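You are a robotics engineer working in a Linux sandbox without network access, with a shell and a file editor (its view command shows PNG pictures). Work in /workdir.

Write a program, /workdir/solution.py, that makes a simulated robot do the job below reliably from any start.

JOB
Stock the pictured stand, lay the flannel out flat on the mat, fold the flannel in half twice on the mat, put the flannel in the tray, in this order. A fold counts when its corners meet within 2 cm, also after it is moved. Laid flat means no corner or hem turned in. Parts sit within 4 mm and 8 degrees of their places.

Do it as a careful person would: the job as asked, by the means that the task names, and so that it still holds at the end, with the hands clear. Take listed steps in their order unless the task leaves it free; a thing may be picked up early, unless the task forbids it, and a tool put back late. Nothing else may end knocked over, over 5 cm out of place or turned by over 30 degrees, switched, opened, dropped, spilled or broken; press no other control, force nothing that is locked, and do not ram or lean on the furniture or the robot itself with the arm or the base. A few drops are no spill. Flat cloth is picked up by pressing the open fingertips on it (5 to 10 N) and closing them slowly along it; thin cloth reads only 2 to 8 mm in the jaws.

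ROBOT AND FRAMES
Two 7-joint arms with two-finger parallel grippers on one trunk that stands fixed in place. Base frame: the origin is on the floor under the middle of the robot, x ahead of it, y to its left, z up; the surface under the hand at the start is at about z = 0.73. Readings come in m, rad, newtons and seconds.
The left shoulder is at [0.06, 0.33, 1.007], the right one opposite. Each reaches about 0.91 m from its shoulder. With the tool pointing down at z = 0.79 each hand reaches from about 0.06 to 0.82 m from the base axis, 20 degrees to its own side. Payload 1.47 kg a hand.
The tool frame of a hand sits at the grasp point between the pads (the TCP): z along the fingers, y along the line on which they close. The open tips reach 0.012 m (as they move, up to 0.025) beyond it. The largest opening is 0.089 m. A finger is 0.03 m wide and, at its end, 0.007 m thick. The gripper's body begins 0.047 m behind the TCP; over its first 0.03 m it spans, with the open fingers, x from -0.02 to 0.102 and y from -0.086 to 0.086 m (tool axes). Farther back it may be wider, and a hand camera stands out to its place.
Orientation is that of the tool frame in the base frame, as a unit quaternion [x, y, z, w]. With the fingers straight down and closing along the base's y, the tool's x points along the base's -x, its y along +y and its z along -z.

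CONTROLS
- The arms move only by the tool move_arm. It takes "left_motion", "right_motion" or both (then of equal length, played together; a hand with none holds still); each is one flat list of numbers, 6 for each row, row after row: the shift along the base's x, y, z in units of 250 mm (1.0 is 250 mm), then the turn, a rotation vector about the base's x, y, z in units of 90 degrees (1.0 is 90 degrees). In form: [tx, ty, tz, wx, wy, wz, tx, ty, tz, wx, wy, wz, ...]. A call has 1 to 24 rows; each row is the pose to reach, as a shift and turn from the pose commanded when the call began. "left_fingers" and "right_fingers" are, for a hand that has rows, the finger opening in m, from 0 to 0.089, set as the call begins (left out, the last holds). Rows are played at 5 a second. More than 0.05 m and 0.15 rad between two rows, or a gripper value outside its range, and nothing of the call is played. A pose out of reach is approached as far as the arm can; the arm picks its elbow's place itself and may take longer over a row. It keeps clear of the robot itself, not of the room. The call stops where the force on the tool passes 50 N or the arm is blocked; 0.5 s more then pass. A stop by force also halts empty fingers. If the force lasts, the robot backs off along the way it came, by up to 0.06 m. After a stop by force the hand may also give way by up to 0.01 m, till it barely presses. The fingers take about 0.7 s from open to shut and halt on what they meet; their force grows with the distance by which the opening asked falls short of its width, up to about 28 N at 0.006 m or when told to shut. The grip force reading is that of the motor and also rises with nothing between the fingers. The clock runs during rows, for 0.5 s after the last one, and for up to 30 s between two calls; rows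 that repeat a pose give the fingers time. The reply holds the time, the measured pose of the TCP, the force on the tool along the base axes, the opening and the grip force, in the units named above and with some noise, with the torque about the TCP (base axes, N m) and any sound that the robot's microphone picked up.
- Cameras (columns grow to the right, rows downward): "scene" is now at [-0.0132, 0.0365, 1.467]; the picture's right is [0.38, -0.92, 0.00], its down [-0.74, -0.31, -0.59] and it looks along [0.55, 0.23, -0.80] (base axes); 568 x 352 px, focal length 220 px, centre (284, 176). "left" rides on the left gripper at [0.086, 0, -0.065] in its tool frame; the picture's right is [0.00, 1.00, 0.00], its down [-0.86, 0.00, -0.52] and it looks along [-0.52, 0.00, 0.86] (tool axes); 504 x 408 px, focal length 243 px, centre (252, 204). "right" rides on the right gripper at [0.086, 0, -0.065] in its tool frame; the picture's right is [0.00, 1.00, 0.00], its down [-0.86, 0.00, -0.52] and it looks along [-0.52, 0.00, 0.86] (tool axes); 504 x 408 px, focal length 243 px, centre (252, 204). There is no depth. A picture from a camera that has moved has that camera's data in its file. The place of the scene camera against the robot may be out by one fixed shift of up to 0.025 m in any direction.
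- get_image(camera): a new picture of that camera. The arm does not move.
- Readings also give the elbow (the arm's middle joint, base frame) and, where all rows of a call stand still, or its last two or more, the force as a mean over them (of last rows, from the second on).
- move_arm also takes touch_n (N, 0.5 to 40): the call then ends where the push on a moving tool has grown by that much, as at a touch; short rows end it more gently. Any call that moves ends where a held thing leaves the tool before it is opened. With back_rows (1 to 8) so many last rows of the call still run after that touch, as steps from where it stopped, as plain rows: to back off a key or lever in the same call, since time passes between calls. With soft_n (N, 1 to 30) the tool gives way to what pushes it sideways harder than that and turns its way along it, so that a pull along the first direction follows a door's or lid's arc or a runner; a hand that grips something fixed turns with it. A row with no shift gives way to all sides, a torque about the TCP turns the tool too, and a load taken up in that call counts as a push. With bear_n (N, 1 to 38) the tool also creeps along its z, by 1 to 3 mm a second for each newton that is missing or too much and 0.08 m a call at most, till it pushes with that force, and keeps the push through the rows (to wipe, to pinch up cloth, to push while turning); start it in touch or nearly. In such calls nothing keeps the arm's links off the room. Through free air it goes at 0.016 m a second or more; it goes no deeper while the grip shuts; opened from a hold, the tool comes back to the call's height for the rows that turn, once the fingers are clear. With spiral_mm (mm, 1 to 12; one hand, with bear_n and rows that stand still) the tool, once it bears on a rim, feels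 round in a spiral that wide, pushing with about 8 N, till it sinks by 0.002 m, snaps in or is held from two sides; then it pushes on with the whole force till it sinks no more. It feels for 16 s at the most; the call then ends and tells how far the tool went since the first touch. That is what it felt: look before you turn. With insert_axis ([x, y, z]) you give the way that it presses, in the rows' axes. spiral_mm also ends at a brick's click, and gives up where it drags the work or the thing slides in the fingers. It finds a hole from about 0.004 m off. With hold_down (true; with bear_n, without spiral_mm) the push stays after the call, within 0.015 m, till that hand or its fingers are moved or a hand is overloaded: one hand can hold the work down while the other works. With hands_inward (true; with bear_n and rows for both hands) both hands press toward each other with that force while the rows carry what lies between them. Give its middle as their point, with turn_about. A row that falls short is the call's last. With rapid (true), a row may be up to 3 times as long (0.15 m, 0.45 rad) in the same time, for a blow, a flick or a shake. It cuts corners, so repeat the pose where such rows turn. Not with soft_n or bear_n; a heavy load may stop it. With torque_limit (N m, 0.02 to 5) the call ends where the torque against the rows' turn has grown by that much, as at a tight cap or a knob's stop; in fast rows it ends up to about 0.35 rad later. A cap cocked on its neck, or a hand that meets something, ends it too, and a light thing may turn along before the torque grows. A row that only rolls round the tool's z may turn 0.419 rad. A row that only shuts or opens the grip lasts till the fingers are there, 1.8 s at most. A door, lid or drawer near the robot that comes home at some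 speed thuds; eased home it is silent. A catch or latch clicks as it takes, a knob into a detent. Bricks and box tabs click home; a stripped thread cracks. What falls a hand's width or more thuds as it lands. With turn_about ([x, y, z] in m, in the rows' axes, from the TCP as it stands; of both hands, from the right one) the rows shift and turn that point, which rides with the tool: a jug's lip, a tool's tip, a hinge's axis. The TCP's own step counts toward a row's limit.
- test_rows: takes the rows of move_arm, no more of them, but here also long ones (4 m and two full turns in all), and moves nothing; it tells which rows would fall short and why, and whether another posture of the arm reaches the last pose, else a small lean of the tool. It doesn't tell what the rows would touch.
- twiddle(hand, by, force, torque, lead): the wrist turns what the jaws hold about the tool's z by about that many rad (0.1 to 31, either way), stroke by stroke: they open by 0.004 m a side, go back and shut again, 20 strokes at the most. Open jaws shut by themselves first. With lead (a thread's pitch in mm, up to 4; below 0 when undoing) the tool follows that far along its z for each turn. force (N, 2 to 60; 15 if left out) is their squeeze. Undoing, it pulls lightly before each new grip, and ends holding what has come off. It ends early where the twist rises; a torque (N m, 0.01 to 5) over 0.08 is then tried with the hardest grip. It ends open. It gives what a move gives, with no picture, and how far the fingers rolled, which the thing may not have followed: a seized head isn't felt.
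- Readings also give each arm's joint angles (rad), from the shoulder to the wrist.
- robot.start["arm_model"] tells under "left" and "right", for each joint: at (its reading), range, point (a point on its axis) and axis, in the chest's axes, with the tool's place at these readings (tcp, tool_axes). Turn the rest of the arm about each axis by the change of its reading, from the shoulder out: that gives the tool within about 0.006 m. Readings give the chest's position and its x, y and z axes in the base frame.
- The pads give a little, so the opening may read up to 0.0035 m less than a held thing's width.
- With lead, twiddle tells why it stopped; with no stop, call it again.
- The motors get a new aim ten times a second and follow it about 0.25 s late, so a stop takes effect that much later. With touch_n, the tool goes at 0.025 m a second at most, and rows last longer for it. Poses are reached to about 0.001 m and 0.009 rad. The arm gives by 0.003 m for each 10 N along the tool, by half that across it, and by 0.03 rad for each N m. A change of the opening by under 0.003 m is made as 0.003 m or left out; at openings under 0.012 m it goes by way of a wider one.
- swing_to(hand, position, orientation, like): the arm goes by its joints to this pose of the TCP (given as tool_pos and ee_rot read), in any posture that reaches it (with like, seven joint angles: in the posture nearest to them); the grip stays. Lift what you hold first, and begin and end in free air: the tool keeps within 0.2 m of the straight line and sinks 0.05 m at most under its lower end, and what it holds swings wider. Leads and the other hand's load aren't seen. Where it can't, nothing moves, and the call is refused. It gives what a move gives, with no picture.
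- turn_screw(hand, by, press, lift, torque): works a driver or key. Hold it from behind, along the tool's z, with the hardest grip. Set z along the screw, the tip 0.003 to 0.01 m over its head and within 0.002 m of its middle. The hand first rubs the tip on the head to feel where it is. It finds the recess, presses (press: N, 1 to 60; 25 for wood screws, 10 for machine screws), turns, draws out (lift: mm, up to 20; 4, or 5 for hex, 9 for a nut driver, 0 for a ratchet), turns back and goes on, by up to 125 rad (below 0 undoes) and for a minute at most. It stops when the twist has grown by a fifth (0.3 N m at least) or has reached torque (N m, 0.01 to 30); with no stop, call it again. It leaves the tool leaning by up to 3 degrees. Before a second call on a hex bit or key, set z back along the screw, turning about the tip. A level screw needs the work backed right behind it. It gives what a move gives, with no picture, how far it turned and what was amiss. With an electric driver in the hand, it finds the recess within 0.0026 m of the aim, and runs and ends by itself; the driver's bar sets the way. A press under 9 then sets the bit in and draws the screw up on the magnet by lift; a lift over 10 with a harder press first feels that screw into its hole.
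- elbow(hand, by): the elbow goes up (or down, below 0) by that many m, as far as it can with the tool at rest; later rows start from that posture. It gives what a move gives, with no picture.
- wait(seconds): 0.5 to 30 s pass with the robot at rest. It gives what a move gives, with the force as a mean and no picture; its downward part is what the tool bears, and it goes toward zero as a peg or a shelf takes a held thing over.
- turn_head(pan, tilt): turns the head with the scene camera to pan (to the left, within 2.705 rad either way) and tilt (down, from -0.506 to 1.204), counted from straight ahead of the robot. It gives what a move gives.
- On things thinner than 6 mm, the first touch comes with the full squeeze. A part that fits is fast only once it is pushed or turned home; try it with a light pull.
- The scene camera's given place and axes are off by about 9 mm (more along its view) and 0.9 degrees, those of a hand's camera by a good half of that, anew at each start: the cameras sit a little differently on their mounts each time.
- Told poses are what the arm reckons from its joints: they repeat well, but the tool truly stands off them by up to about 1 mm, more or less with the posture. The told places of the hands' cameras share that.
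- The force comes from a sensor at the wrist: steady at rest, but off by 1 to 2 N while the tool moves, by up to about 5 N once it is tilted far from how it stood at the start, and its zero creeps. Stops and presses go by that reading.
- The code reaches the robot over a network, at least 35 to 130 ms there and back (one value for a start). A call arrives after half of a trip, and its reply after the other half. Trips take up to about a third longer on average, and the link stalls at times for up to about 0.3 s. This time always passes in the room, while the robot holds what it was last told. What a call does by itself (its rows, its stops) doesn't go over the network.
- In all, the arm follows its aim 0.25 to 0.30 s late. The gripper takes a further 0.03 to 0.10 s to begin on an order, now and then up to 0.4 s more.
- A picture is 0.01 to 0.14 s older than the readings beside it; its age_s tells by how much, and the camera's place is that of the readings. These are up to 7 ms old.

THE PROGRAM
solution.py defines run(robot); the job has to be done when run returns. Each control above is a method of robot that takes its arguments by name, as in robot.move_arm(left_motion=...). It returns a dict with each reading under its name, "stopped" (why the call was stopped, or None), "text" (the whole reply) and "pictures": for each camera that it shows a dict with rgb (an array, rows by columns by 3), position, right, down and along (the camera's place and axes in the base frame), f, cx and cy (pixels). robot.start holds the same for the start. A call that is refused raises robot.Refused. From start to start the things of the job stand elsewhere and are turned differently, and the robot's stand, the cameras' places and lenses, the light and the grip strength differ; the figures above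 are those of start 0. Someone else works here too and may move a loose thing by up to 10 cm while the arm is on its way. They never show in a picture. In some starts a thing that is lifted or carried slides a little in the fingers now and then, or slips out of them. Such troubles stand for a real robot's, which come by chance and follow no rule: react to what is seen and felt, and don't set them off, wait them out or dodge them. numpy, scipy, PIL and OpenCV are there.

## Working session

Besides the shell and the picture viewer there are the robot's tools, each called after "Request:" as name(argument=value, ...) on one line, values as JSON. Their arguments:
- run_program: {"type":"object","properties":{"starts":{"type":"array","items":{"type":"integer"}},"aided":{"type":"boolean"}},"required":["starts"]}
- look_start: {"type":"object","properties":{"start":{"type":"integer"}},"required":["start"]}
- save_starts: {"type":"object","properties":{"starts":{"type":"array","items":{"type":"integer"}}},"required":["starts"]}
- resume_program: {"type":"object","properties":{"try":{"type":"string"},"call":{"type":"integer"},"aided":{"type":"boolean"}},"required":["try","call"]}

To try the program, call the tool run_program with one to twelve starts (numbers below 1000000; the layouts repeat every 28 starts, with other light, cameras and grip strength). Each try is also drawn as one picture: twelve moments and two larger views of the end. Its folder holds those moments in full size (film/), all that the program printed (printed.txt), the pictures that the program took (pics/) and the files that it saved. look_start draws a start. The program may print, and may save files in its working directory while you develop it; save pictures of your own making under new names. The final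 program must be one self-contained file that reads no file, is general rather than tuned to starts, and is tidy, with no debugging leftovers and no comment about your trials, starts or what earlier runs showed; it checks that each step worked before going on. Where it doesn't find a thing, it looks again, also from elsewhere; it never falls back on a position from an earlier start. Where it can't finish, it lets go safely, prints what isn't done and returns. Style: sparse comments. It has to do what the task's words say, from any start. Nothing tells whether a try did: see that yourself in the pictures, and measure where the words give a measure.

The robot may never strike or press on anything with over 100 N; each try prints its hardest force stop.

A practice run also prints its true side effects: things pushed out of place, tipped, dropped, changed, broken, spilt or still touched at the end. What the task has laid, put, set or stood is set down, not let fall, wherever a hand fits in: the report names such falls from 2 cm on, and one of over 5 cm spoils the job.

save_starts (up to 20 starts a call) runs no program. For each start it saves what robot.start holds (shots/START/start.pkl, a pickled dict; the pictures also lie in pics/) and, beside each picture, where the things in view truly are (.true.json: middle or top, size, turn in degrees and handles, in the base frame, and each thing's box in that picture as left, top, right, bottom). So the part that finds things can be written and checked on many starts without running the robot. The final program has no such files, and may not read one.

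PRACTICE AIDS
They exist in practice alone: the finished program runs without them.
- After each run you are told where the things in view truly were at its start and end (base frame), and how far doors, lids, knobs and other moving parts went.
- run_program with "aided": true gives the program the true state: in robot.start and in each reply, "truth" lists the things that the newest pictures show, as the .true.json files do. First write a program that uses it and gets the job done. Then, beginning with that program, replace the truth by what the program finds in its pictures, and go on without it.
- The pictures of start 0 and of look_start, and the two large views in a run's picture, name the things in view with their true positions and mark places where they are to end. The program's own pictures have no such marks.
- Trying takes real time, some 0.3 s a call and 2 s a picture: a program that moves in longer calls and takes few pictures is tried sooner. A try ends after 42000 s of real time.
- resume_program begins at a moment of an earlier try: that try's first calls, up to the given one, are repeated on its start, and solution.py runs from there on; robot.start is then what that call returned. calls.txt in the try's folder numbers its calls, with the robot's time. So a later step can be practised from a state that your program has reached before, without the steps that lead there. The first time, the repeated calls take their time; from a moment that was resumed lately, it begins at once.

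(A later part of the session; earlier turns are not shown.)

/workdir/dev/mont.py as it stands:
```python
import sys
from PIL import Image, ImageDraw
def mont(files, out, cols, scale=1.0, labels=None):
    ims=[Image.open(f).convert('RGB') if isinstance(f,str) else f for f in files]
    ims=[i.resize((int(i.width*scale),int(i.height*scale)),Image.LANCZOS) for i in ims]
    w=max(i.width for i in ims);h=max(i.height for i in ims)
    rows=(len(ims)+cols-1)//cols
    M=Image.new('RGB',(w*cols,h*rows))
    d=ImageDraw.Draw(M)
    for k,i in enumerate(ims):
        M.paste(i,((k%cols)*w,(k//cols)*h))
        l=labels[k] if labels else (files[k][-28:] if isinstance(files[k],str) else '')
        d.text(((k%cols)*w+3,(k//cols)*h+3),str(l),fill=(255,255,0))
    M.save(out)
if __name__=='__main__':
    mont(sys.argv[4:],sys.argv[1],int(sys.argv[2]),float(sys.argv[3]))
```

View /workdir/view/a.png

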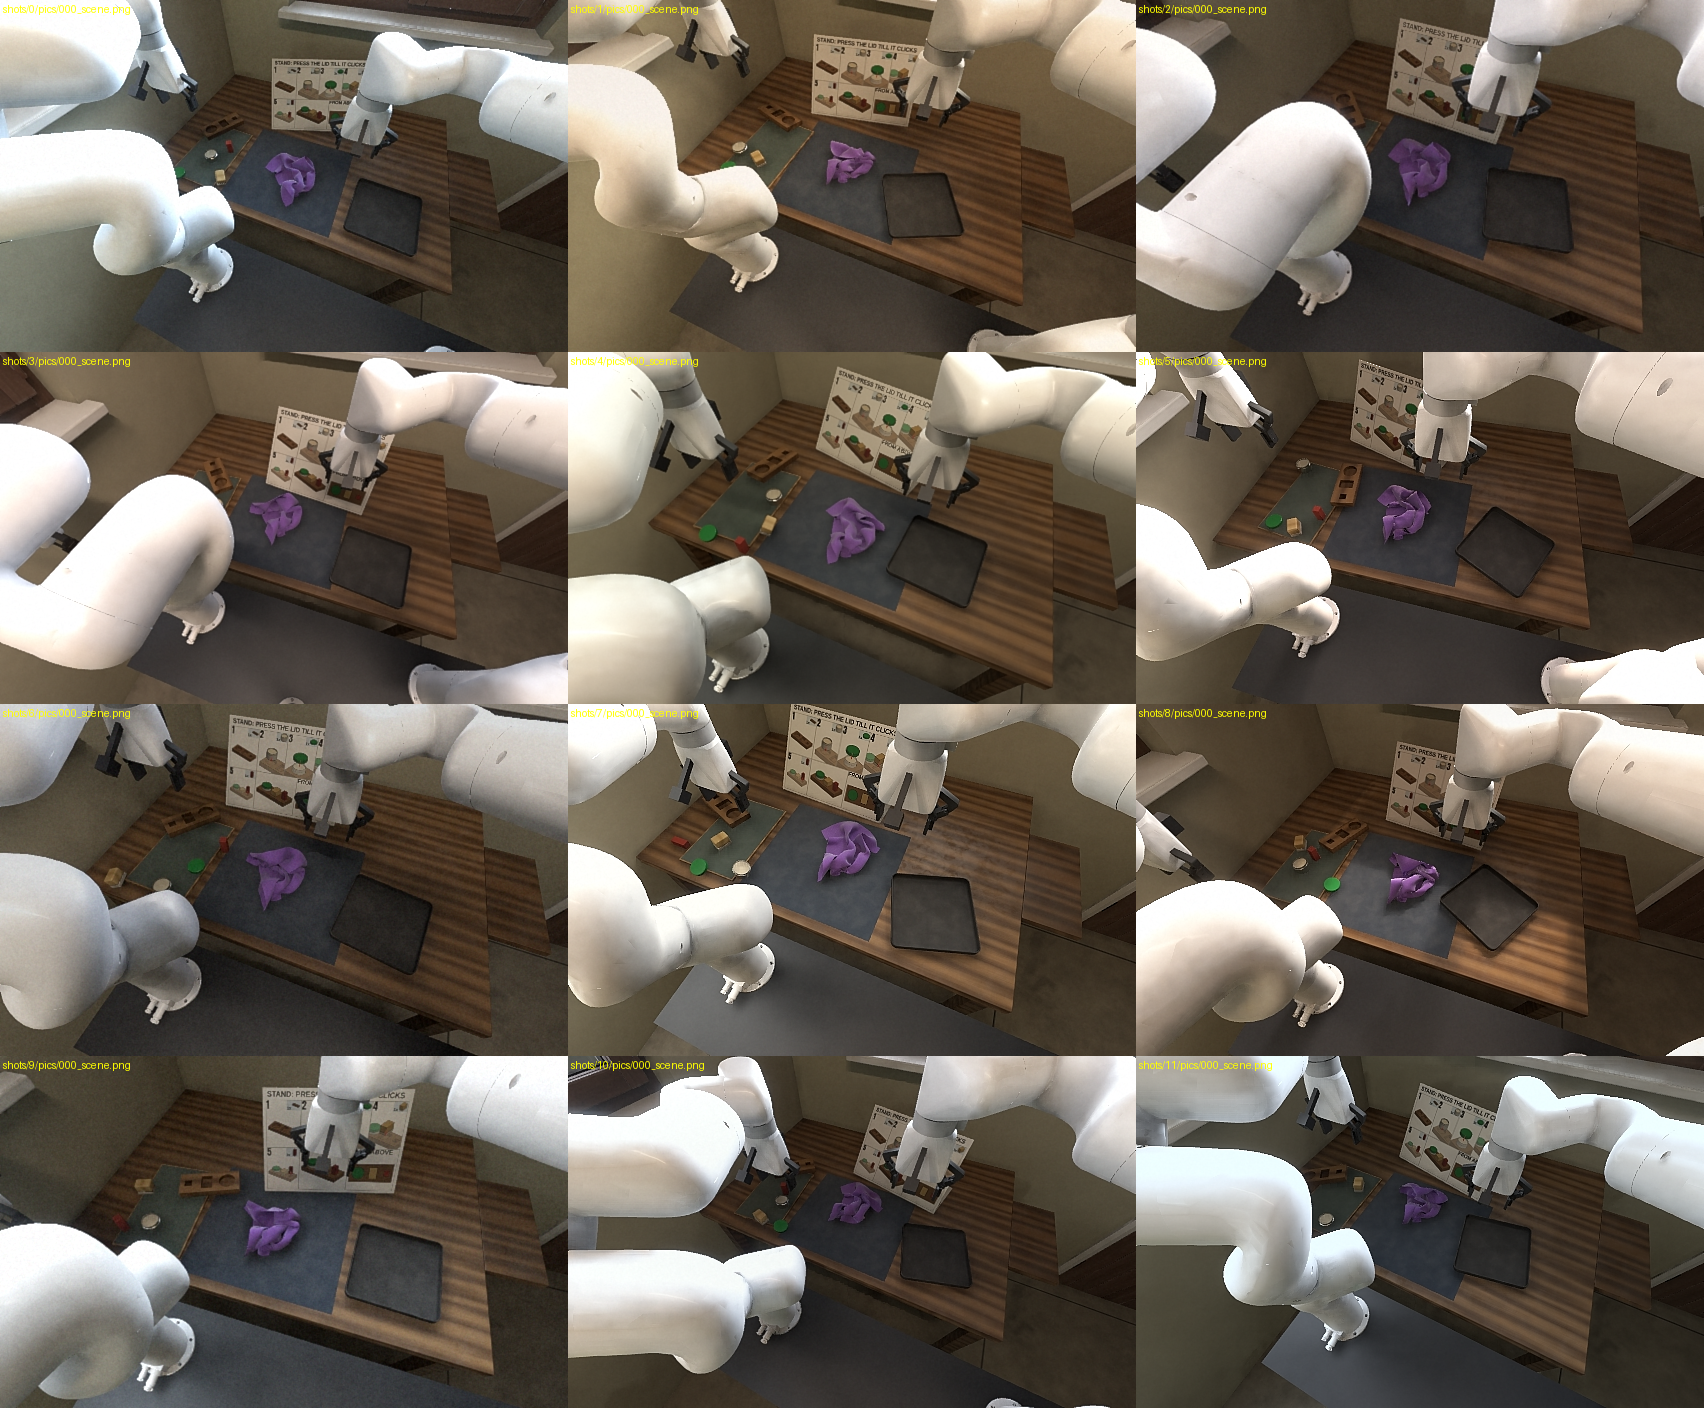

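```bash
cd /workdir; python3 dev/mont.py view/a.png 4 0.9 shots/{1,4,5,6,7,10,11,13,14,15,16,17}/pics/000_left.png
python3 - <<'E'
import json,pickle
names=['polishing stand','wax tin','wax tin lid','buffing block','rouge bar','polishing board','mat','tray','leaflet']
D={}
for s in range(28):
    D[s]={}
    for c in ['scene','left','right']:
        for t in json.load(open(f'shots/{s}/pics/000_{c}.true.json'))['things']: D[s][t['name']]=t
print(set(k for s in D for k in D[s]))
for n in names:
    print(n)
    o=[]
    for s in range(28):
        t=D[s].get(n)
        if t: 
            c=t.get('centre',t.get('top'))
            o.append(f"{s}:({c[0]:.2f},{c[1]:.2f},{c[2]:.3f}) y{t['yaw']:.0f}"+(f" T{t['tilt']}" if t.get('tilt') else ''))
    print(' | '.join(o)); print(set(tuple(D[s][n]['size']) for s in D if n in D[s]))
E
```

```text
{'polishing stand', 'tray', 'flannel', 'wax tin lid', 'wax tin', 'leaflet', 'polishing board', 'buffing block', 'cloth tray', 'mat', 'rouge bar'}
polishing stand
0:(0.63,0.65,0.751) y-30 | 1:(0.60,0.57,0.751) y71 T9 | 2:(0.59,0.57,0.751) y-136 | 3:(0.59,0.55,0.751) y43 | 4:(0.65,0.61,0.750) y-10 T5 | 5:(0.53,0.43,0.751) y-170 | 6:(0.56,0.59,0.751) y142 | 7:(0.51,0.74,0.751) y68 | 8:(0.59,0.54,0.751) y161 T5 | 9:(0.54,0.44,0.751) y112 | 10:(0.65,0.66,0.751) y-51 | 11:(0.49,0.75,0.750) y-57 T5 | 12:(0.55,0.59,0.751) y61 | 13:(0.55,0.44,0.751) y107 | 14:(0.58,0.65,0.750) y93 T10 | 15:(0.60,0.54,0.751) y39 | 16:(0.58,0.46,0.751) y80 | 17:(0.58,0.48,0.751) y118 | 18:(0.53,0.45,0.751) y-91 | 19:(0.57,0.57,0.751) y75 | 20:(0.58,0.56,0.751) y-155 | 21:(0.57,0.53,0.751) y85 | 22:(0.61,0.52,0.751) y-134 | 23:(0.57,0.61,0.751) y-121 | 24:(0.54,0.59,0.751) y88 | 25:(0.59,0.56,0.751) y-80 | 26:(0.57,0.45,0.751) y98 | 27:(0.44,0.44,0.751) y-91
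{(0.19, 0.08, 0.022)}
wax tin
0:(0.45,0.58,0.756) y-62 | 1:(0.38,0.61,0.756) y141 | 2:(0.40,0.55,0.756) y-3 | 3:(0.43,0.47,0.756) y-113 | 4:(0.50,0.52,0.756) y178 | 5:(0.58,0.63,0.756) y-79 | 6:(0.28,0.51,0.756) y150 | 7:(0.30,0.52,0.753) y-128 T17 | 8:(0.40,0.61,0.756) y171 | 9:(0.35,0.54,0.756) y143 | 10:(0.44,0.58,0.756) y99 | 11:(0.30,0.59,0.756) y176 | 12:(0.55,0.44,0.756) y180 | 13:(0.52,0.64,0.753) y-19 T20 | 14:(0.42,0.71,0.753) y68 T18 | 15:(0.44,0.63,0.756) y-46 | 16:(0.35,0.66,0.753) y-76 T19 | 17:(0.46,0.59,0.756) y-112 | 18:(0.57,0.62,0.756) y124 | 19:(0.44,0.71,0.756) y8 | 20:(0.37,0.54,0.756) y-71 | 21:(0.46,0.56,0.756) y-137 | 22:(0.45,0.54,0.754) y-86 T21 | 23:(0.42,0.59,0.756) y-88 | 24:(0.45,0.63,0.756) y-75 | 25:(0.32,0.44,0.756) y-27 | 26:(0.34,0.59,0.756) y38 | 27:(0.24,0.57,0.752) y116 T16
{(0.052, 0.052, 0.032)}
wax tin lid
0:(0.32,0.67,0.745) y9 | 1:(0.30,0.60,0.745) y-105 | 2:(0.27,0.50,0.745) y4 | 3:(0.31,0.64,0.745) y153 | 4:(0.30,0.63,0.743) y-114 T17 | 5:(0.32,0.62,0.745) y105 | 6:(0.39,0.47,0.745) y96 | 7:(0.26,0.66,0.745) y-88 T22 | 8:(0.37,0.47,0.742) y-12 T14 | 9:(0.26,0.48,0.743) y64 T15 | 10:(0.34,0.53,0.741) y52 T13 | 11:(0.33,0.72,0.745) y113 | 12:(0.29,0.61,0.745) y88 | 13:(0.40,0.46,0.745) y-48 | 14:(0.33,0.59,0.745) y-116 | 15:(0.42,0.53,0.745) y-180 | 16:(0.33,0.52,0.745) y-134 | 17:(0.42,0.43,0.745) y175 | 18:(0.30,0.61,0.745) y61 | 19:(0.28,0.69,0.745) y57 | 20:(0.32,0.64,0.745) y-55 | 21:(0.32,0.55,0.745) y120 | 22:(0.32,0.49,0.745) y132 | 23:(0.41,0.45,0.745) y60 | 24:(0.45,0.52,0.745) y-3 | 25:(0.28,0.56,0.744) y-14 T19 | 26:(0.38,0.42,0.742) y-107 T15 | 27:(0.59,0.55,0.745) y24
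{(0.055, 0.054, 0.011)}
buffing block
0:(0.36,0.49,0.756) y-48 T16 | 1:(0.36,0.52,0.759) y-33 | 2:(0.39,0.42,0.756) y-62 T16 | 3:(0.28,0.49,0.759) y106 | 4:(0.39,0.47,0.754) y103 T25 | 5:(0.31,0.53,0.759) y-59 | 6:(0.26,0.67,0.753) y108 T19 | 7:(0.37,0.65,0.759) y68 | 8:(0.49,0.68,0.759) y-61 | 9:(0.47,0.63,0.759) y-161 | 10:(0.34,0.61,0.759) y164 | 11:(0.50,0.59,0.759) y116 | 12:(0.30,0.42,0.756) y-12 T16 | 13:(0.24,0.66,0.754) y135 T20 | 14:(0.41,0.58,0.759) y36 | 15:(0.33,0.45,0.755) y58 T31 | 16:(0.46,0.51,0.759) y-145 | 17:(0.33,0.43,0.759) y-85 | 18:(0.30,0.54,0.759) y95 | 19:(0.39,0.60,0.759) y-10 | 20:(0.24,0.54,0.755) y-102 T15 | 21:(0.45,0.65,0.756) y173 T17 | 22:(0.29,0.39,0.755) y-77 T16 | 24:(0.54,0.45,0.759) y-95 | 25:(0.47,0.44,0.759) y-103 | 26:(0.42,0.66,0.755) y40 T13 | 27:(0.26,0.47,0.759) y176
{(0.034, 0.05, 0.038)}
rouge bar
0:(0.51,0.53,0.767) y122 | 1:(0.28,0.48,0.767) y13 | 2:(0.27,0.69,0.741) y5 T90 | 3:(0.25,0.43,0.757) y57 | 4:(0.30,0.50,0.757) y88 | 5:(0.38,0.47,0.767) y94 | 6:(0.49,0.42,0.757) y19 | 7:(0.32,0.79,0.741) y-180 T90 | 8:(0.46,0.59,0.767) y164 | 9:(0.32,0.61,0.767) y-33 | 10:(0.50,0.61,0.767) y114 | 11:(0.26,0.78,0.741) y178 T90 | 12:(0.37,0.44,0.767) y174 | 13:(0.37,0.54,0.767) y128 | 14:(0.37,0.50,0.767) y-65 | 15:(0.36,0.57,0.767) y170 | 16:(0.26,0.47,0.767) y-171 | 17:(0.35,0.52,0.767) y-83 | 18:(0.36,0.50,0.767) y-136 | 19:(0.29,0.55,0.767) y152 | 20:(0.44,0.50,0.767) y-153 | 21:(0.33,0.48,0.767) y31 | 22:(0.43,0.46,0.767) y-171 | 23:(0.51,0.46,0.767) y-78 | 25:(0.37,0.63,0.767) y69 | 26:(0.27,0.44,0.767) y-109 | 27:(0.32,0.45,0.767) y91
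{(0.022, 0.022, 0.055)}
polishing board
0:(0.48,0.60,0.735) y-92 | 1:(0.43,0.52,0.735) y-95 | 4:(0.48,0.59,0.735) y-89 | 5:(0.44,0.54,0.735) y-96 | 6:(0.43,0.54,0.735) y-91 | 7:(0.42,0.64,0.735) y-90 | 8:(0.42,0.59,0.735) y-90 | 9:(0.43,0.53,0.735) y-86 | 10:(0.49,0.65,0.735) y-85 | 11:(0.42,0.64,0.735) y-90 | 12:(0.41,0.54,0.735) y-91 | 13:(0.42,0.53,0.735) y-97 | 14:(0.41,0.59,0.735) y-93 | 15:(0.44,0.55,0.735) y-105 | 16:(0.42,0.54,0.735) y-93 | 17:(0.43,0.53,0.735) y-94 | 18:(0.42,0.54,0.735) y-90 | 20:(0.43,0.55,0.735) y-92 | 21:(0.46,0.54,0.735) y-86 | 22:(0.47,0.43,0.735) y-81 | 23:(0.43,0.54,0.735) y-88 | 24:(0.44,0.53,0.735) y-90 | 25:(0.44,0.52,0.735) y-98 | 26:(0.42,0.54,0.735) y-90
{(0.21, 0.33, 0.01)}
mat
0:(0.50,0.24,0.730) y-90 | 1:(0.45,0.20,0.730) y-90 | 2:(0.45,0.20,0.730) y-90 | 3:(0.45,0.20,0.730) y-90 | 4:(0.50,0.24,0.730) y-90 | 5:(0.45,0.20,0.730) y-90 | 6:(0.45,0.20,0.730) y-90 | 7:(0.45,0.29,0.730) y-90 | 8:(0.45,0.24,0.730) y-90 | 9:(0.45,0.20,0.730) y-90 | 10:(0.50,0.29,0.730) y-90 | 11:(0.45,0.29,0.730) y-90 | 12:(0.45,0.20,0.730) y-90 | 13:(0.45,0.20,0.730) y-90 | 14:(0.45,0.24,0.730) y-90 | 15:(0.45,0.20,0.730) y-90 | 16:(0.45,0.20,0.730) y-90 | 17:(0.45,0.20,0.730) y-90 | 18:(0.45,0.20,0.730) y-90 | 19:(0.45,0.29,0.730) y-90 | 20:(0.45,0.20,0.730) y-90 | 21:(0.45,0.20,0.730) y-90 | 22:(0.45,0.14,0.730) y-90 | 23:(0.45,0.20,0.730) y-90 | 24:(0.45,0.20,0.730) y-90 | 25:(0.45,0.20,0.730) y-90 | 26:(0.45,0.20,0.730) y-90
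{(0.44, 0.41)}
tray
0:(0.45,-0.13,0.741) y-93 | 1:(0.41,-0.07,0.741) y-67 | 2:(0.44,-0.10,0.741) y-80 | 3:(0.37,-0.14,0.741) y-96 | 4:(0.50,-0.04,0.741) y-96 | 5:(0.41,-0.16,0.741) y-117 | 6:(0.42,-0.12,0.741) y-98 | 7:(0.40,-0.06,0.741) y-72 | 8:(0.46,-0.06,0.741) y-122 | 9:(0.41,-0.16,0.741) y-92 | 10:(0.47,-0.05,0.741) y-75 | 11:(0.47,0.02,0.741) y-80 | 12:(0.44,-0.07,0.741) y-78 | 13:(0.40,-0.18,0.741) y-92 | 14:(0.38,0.00,0.741) y-97 | 15:(0.37,-0.18,0.741) y-97 | 16:(0.40,-0.08,0.741) y-73 | 17:(0.41,-0.13,0.741) y-98 | 18:(0.47,-0.06,0.741) y-108 | 19:(0.41,0.06,0.741) y-92 | 20:(0.43,-0.14,0.741) y-88 | 21:(0.37,-0.04,0.741) y-95 | 22:(0.42,-0.12,0.741) y-101 | 23:(0.40,-0.07,0.741) y-59 | 24:(0.42,-0.07,0.741) y-74 | 25:(0.41,-0.05,0.741) y-109 | 26:(0.40,-0.14,0.741) y-115 | 27:(0.38,-0.04,0.741) y-88
{(0.235, 0.235, 0.022)}
leaflet
3:(0.69,0.12,0.863) y-97 | 8:(0.81,0.21,0.863) y-97 | 9:(0.73,0.09,0.863) y-75 | 11:(0.80,0.32,0.863) y-103 | 12:(0.77,0.13,0.863) y-99 | 13:(0.72,0.10,0.863) y-95 | 14:(0.73,0.26,0.863) y-90 | 16:(0.80,0.28,0.863) y-100 | 17:(0.76,0.11,0.863) y-81 | 22:(0.73,0.03,0.863) y-97 | 24:(0.73,0.19,0.863) y-88 | 25:(0.81,0.15,0.863) y-86 | 27:(0.71,0.12,0.863) y-75
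{(0.42, 0.193, 0.265)}
```

View /workdir/view/a.png

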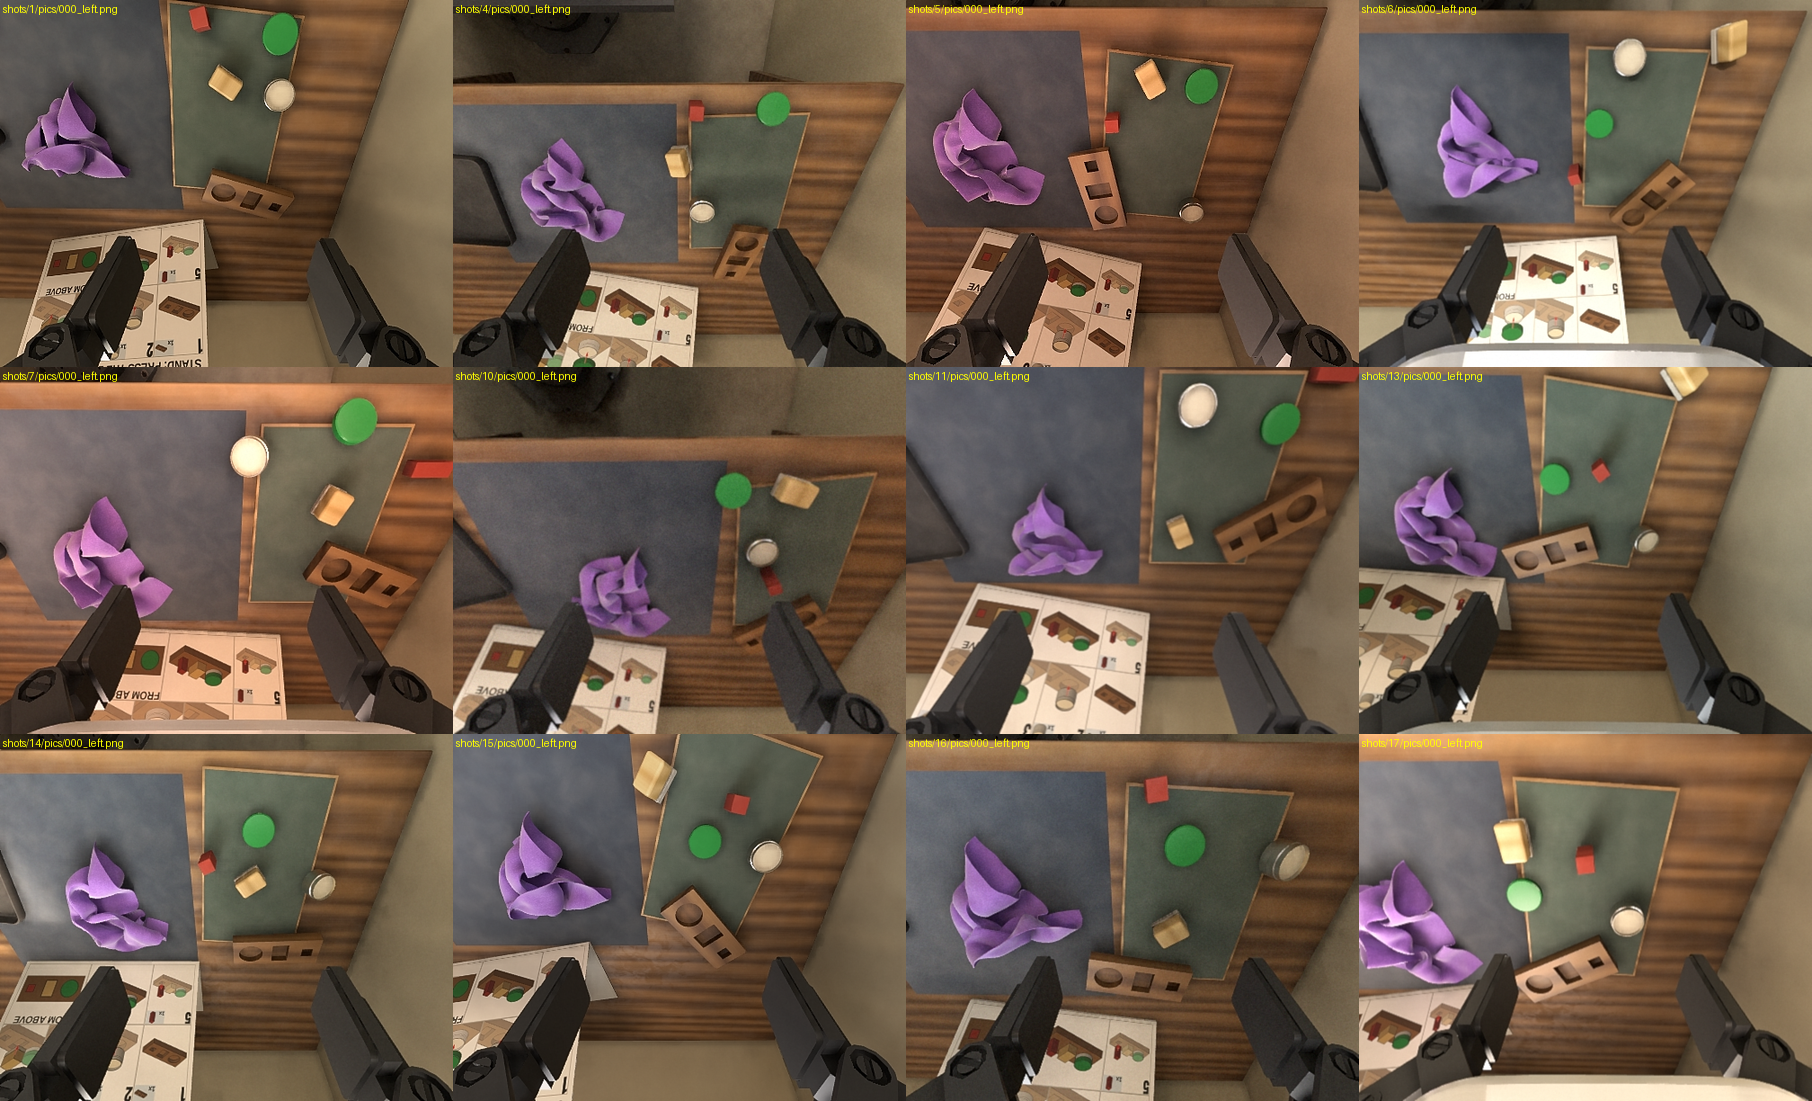

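```bash
cd /workdir; cat > dev/base0.py <<'E'
import numpy as np, cv2, pickle
from scipy.spatial.transform import Rotation as Rot

def down(yaw=0.0):
    return Rot.from_euler('z', yaw) * Rot.from_quat([0, 1, 0, 0])

class Bot:
    def __init__(s, robot):
        s.r = robot; s.last = robot.start; s.n = 0
    def pos(s, h): return np.array(s.last[h + '_tool_pos'])
    def rot(s, h): return Rot.from_quat(s.last[h + '_ee_rot'])
    def rows(s, h, p, R, step=0.045, turn=0.13, n=None):
        d = np.array(p) - s.pos(h); w = (R * s.rot(h).inv()).as_rotvec()
        n = n or max(1, int(np.ceil(max(np.linalg.norm(d) / step, np.linalg.norm(w) / turn))))
        return [np.r_[d * k / n / 0.25, w * k / n / (np.pi / 2)] for k in range(1, n + 1)]
    def go(s, h, p, R=None, fingers=None, step=0.045, **kw):
        R = R if R is not None else s.rot(h)
        while True:
            rows = s.rows(h, p, R, step)
            a = {h + '_motion': [float(x) for x in np.ravel(rows[:24])]}
            if fingers is not None: a[h + '_fingers'] = fingers
            s.last = s.r.move_arm(**a, **kw)
            if len(rows) <= 24 or s.last['stopped']: return s.last
    def pic(s, cam, name=None):
        r = s.r.get_image(camera=cam)
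        p = r['pictures'][cam]
        if name: pickle.dump({**p, 'truth': r.get('truth')}, open(name + '.pkl', 'wb'))
        return p
E
cat dev/base0.py > solution.py; cat >> solution.py <<'E'

def run(robot):
    b = Bot(robot)
    print([x for x in dir(robot) if not x.startswith('_')])
    r = b.go('right', [0.40, 0.12, 1.0], down())
    print(r.keys(), list(r['pictures'].keys())); print(r['text'])
    for y in (0.02, 0.12, 0.22):
        for z, x, t in ((1.02, 0.50, -0.6), (0.93, 0.50, -0.6)):
            r = b.go('right', [x, y, z], Rot.from_euler('y', t) * down())
            print(r['right_tool_pos'], r['stopped'])
            b.pic('right')
    b.go('right', [0.3, -0.3, 1.0], down())
    r = robot.get_image(camera='scene'); print(r['text'], r.keys())
    r = robot.turn_head(pan=0.15, tilt=0.75); print(r['text'], r.keys())
    b.pic('scene')
    b.go('left', [0.35, 0.55, 1.0], down())
    b.pic('left')
    b.go('left', [0.57, 0.55, 0.88], down())
    b.pic('left')
    b.go('left', [0.35, 0.5, 0.88], down())
    b.pic('left')
E
```

```text
(no output)
```

Request:
run_program(starts=[3], aided=true)

```text
start 3: the program ran to its end; ended at 22 s after 23 calls; force stops 0; side effects: none; picture: runs/003_start3/film.png
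truly, at the start (base frame, m): polishing stand middle [0.586, 0.549, 0.751], turned 43.0 degrees; wax tin middle [0.429, 0.472, 0.756], turned -113.0 degrees; buffing block middle [0.282, 0.49, 0.759], turned 106.0 degrees; rouge bar middle [0.247, 0.432, 0.757], turned 57.0 degrees; wax tin lid middle [0.31, 0.637, 0.745], turned 153.0 degrees; flannel middle [0.465, 0.219, 0.754], its own corners [[0.339, 0.211, 0.735], [0.4, 0.179, 0.731], [0.556, 0.175, 0.731], [0.456, 0.347, 0.731]], 21% lying open; mat top [0.45, 0.195, 0.73], turned -90.0 degrees; cloth tray top [0.372, -0.139, 0.734], turned -96.0 degrees; leaflet middle [0.692, 0.118, 0.863], turned -97.0 degrees; tray middle [0.372, -0.139, 0.741], turned -96.0 degrees
truly, at the end (base frame, m): polishing stand middle [0.586, 0.549, 0.751], turned 43.0 degrees; wax tin middle [0.429, 0.472, 0.756], turned -113.0 degrees; buffing block middle [0.282, 0.49, 0.759], turned 106.0 degrees; rouge bar middle [0.247, 0.432, 0.757], turned 57.0 degrees; wax tin lid middle [0.31, 0.637, 0.745], turned 153.0 degrees; flannel middle [0.465, 0.219, 0.754], its own corners [[0.339, 0.211, 0.735], [0.4, 0.179, 0.731], [0.556, 0.175, 0.731], [0.456, 0.347, 0.731]], 21% lying open; cloth tray top [0.372, -0.139, 0.734], turned -96.0 degrees; polishing board middle [0.442, 0.546, 0.735], turned -87.0 degrees; tray middle [0.372, -0.139, 0.741], turned -96.0 degrees
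', 'left_elbow', 'right_tool_pos', 'right_ee_rot', 'right_wrist_force', 'right_moment', 'right_finger_gap', 'right_finger_force', 'right_joint angles', 'right_elbow', "right joints allow a turn about the tool's z of", 'chest position', 'chest axes', 'head pan, tilt', 'truth', 'pictures']) []
t: 1.2
left_tool_pos: [0.0662, 0.6234, 0.9959]
left_ee_rot: [0.0, 1.0, -0.002, 0.001]
left_wrist_force: [0.1, 0.2, 0.1]
left_moment: [-0.03, 0.01, 0.0]
left_finger_gap: 0.0888
left_finger_force: 0.1
left_joint angles: [-1.508, -0.635, -0.033, 2.519, -0.019, 1.262, 1.611]
left_elbow: [0.0501, 0.199, 1.2742]
right_tool_pos: [0.4003, 0.1193, 0.9994]
right_ee_rot: [0.0, 1.0, -0.001, 0.0]
right_wrist_force: [0.2, 0.1, -0.2]
right_moment: [-0.01, 0.05, 0.02]
right_finger_gap: 0.0888
right_finger_force: 0.1
right_joint angles: [0.682, 0.316, 0.288, 1.559, -0.094, 1.285, -2.157]
right_elbow: [0.1581, -0.2309, 1.27]
right joints allow a turn about the tool's z of: [5.411, -0.873]
chest position: [0.0, 0.0002, 1.0066]
chest axes: [[1.0, 0.0, 0.0], [0.0, 1.0, 0.0], [0.0, 0.0, 1.0]]
head pan, tilt: [0.305, 1.016]
[0.4997, 0.0209, 1.0209] None
[0.5001, 0.0196, 0.9295] None
[0.5, 0.1197, 1.0199] None
[0.5001, 0.1218, 0.9309] None
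[0.4995, 0.2184, 1.0196] None
[0.5008, 0.22, 0.9296] None
taken dict_keys(['stopped', 'text', 'taken', 'truth', 'pictures'])
t: 14.3
left_tool_pos: [0.0663, 0.6234, 0.9959]
left_ee_rot: [0.0, 1.0, -0.002, 0.001]
left_wrist_force: [0.0, 0.0, 0.1]
left_moment: [-0.01, 0.0, 0.0]
left_finger_gap: 0.0888
left_finger_force: 0.0
left_joint angles: [-1.508, -0.635, -0.035, 2.517, -0.019, 1.264, 1.611]
left_elbow: [0.05, 0.199, 1.274]
right_tool_pos: [0.2993, -0.2993, 1.0005]
right_ee_rot: [-0.001, 1.0, 0.002, 0.0]
right_wrist_force: [-0.1, -0.1, -0.2]
right_moment: [0.01, -0.02, 0.0]
right_finger_gap: 0.0888
right_finger_force: 0.0
right_joint angles: [0.452, -0.881, -0.239, 2.62, -0.182, 1.391, -2.812]
right_elbow: [-0.1088, -0.4259, 1.2328]
chest position: [0.0, 0.0002, 1.0066]
chest axes: [[1.0, 0.0, 0.0], [0.0, 1.0, 0.0], [0.0, 0.0, 1.0]]
head pan, tilt: [0.148, 0.752] dict_keys(['stopped', 'text', 't', 'left_tool_pos', 'left_ee_rot', 'left_wrist_force', 'left_moment', 'left_finger_gap', 'left_finger_force', 'left_joint angles', 'left_elbow', 'right_tool_pos', 'right_ee_rot', 'right_wrist_force', 'right_moment', 'right_finger_gap', 'right_finger_force', 'right_joint angles', 'right_elbow', 'chest position', 'chest axes', 'head pan, tilt', 'truth', 'pictures'])
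```

```bash
cd /workdir; ls runs/003_start3 runs/003_start3/*/; cat runs/003_start3/calls.txt | head -30; head -c 700 runs/003_start3/printed.txt; python3 - <<'E'
import glob,sys
sys.path.insert(0,'dev')
from mont import mont
from PIL import Image
f=sorted(glob.glob('runs/003_start3/pics/*right.png'))
mont([Image.open(x).rotate(180) for x in f[-6:]],'view/a.png',3,1.3)
E
```

```text
runs/003_start3:
calls.txt
film
film.png
pics
printed.txt
solution.py

runs/003_start3/film/:
00_0s.png
01_6s.png
02_6s.png
03_13s.png
04_13s.png
05_13s.png
06_13s.png
07_14s.png
08_14s.png
09_22s.png
10_22s.png
11_22s.png

runs/003_start3/pics/:
000_left.json
000_left.png
000_right.json
000_right.png
000_scene.json
000_scene.png
003_right.json
003_right.png
005_right.json
005_right.png
008_right.json
008_right.png
010_right.json
010_right.png
012_right.json
012_right.png
014_right.json
014_right.png
017_scene.json
017_scene.png
019_scene.json
019_scene.png
021_left.json
021_left.png
023_left.json
023_left.png
026_left.json
026_left.png
1 1.2 s move_arm
2 2.8 s move_arm
3 2.9 s get_image
4 4.1 s move_arm
5 4.2 s get_image
6 5.6 s move_arm
7 5.7 s get_image
8 6.7 s move_arm
9 6.8 s get_image
10 8.2 s move_arm
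11 8.3 s get_image
12 9.5 s move_arm
13 9.6 s get_image
14 12.9 s move_arm
15 13.0 s get_image
16 14.3 s turn_head
17 14.4 s get_image
18 16.6 s move_arm
19 16.7 s get_image
20 19.2 s move_arm
21 19.4 s get_image
22 21.9 s move_arm
23 22.0 s get_image
['Refused', 'start']
dict_keys(['stopped', 'text', 't', 'left_tool_pos', 'left_ee_rot', 'left_wrist_force', 'left_moment', 'left_finger_gap', 'left_finger_force', 'left_joint angles', 'left_elbow', 'right_tool_pos', 'right_ee_rot', 'right_wrist_force', 'right_moment', 'right_finger_gap', 'right_finger_force', 'right_joint angles', 'right_elbow', "right joints allow a turn about the tool's z of", 'chest position', 'chest axes', 'head pan, tilt', 'truth', 'pictures']) []
t: 1.2
left_tool_pos: [0.0662, 0.6234, 0.9959]
left_ee_rot: [0.0, 1.0, -0.002, 0.001]
left_wrist_force: [0.1, 0.2, 0.1]
left_moment: [-0.03, 0.01, 0.0]
left_finger_gap: 0.0888
left_finger_force: 0.1
left_joint angles: [-1.508,
```

View /workdir/view/a.png

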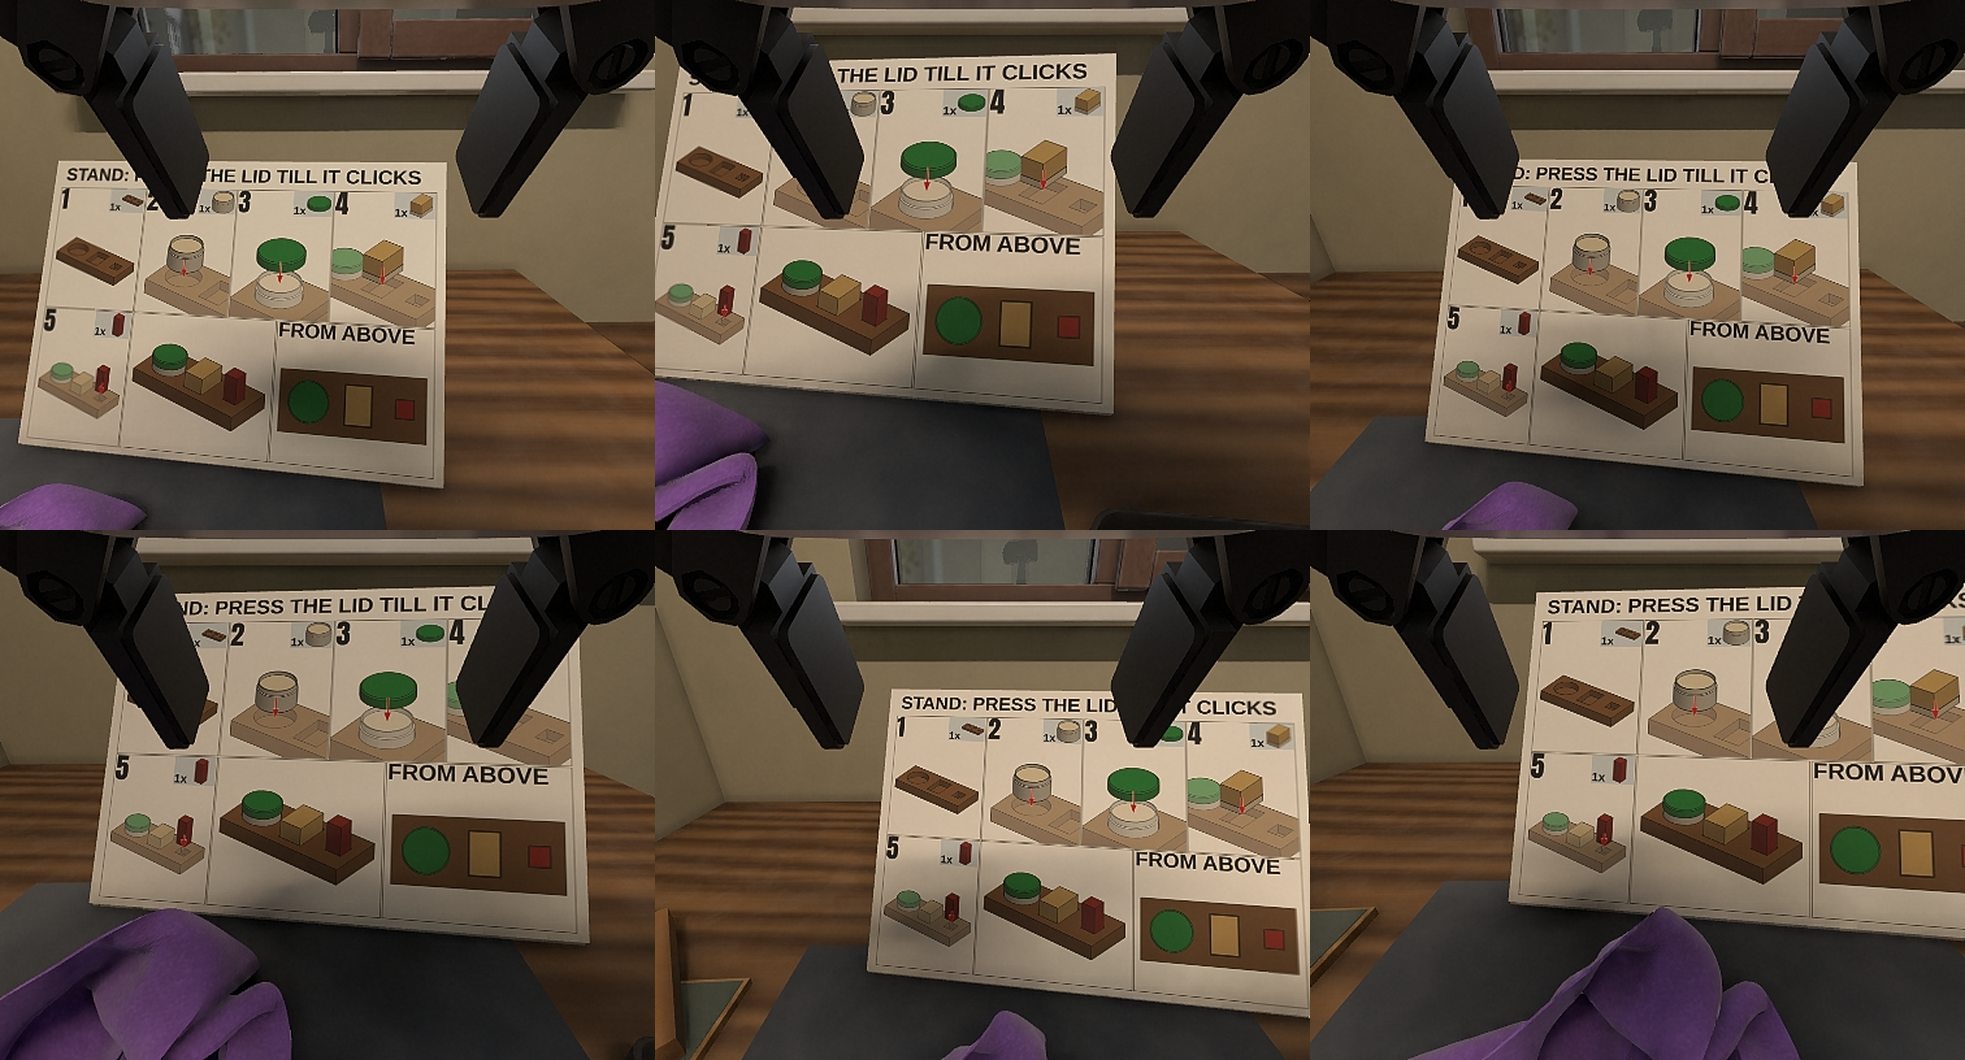

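```bash
cd /workdir; python3 dev/mont.py view/a.png 2 1.9 runs/003_start3/pics/{021_left,023_left,026_left,019_scene}.png
```

```text
(no output)
```

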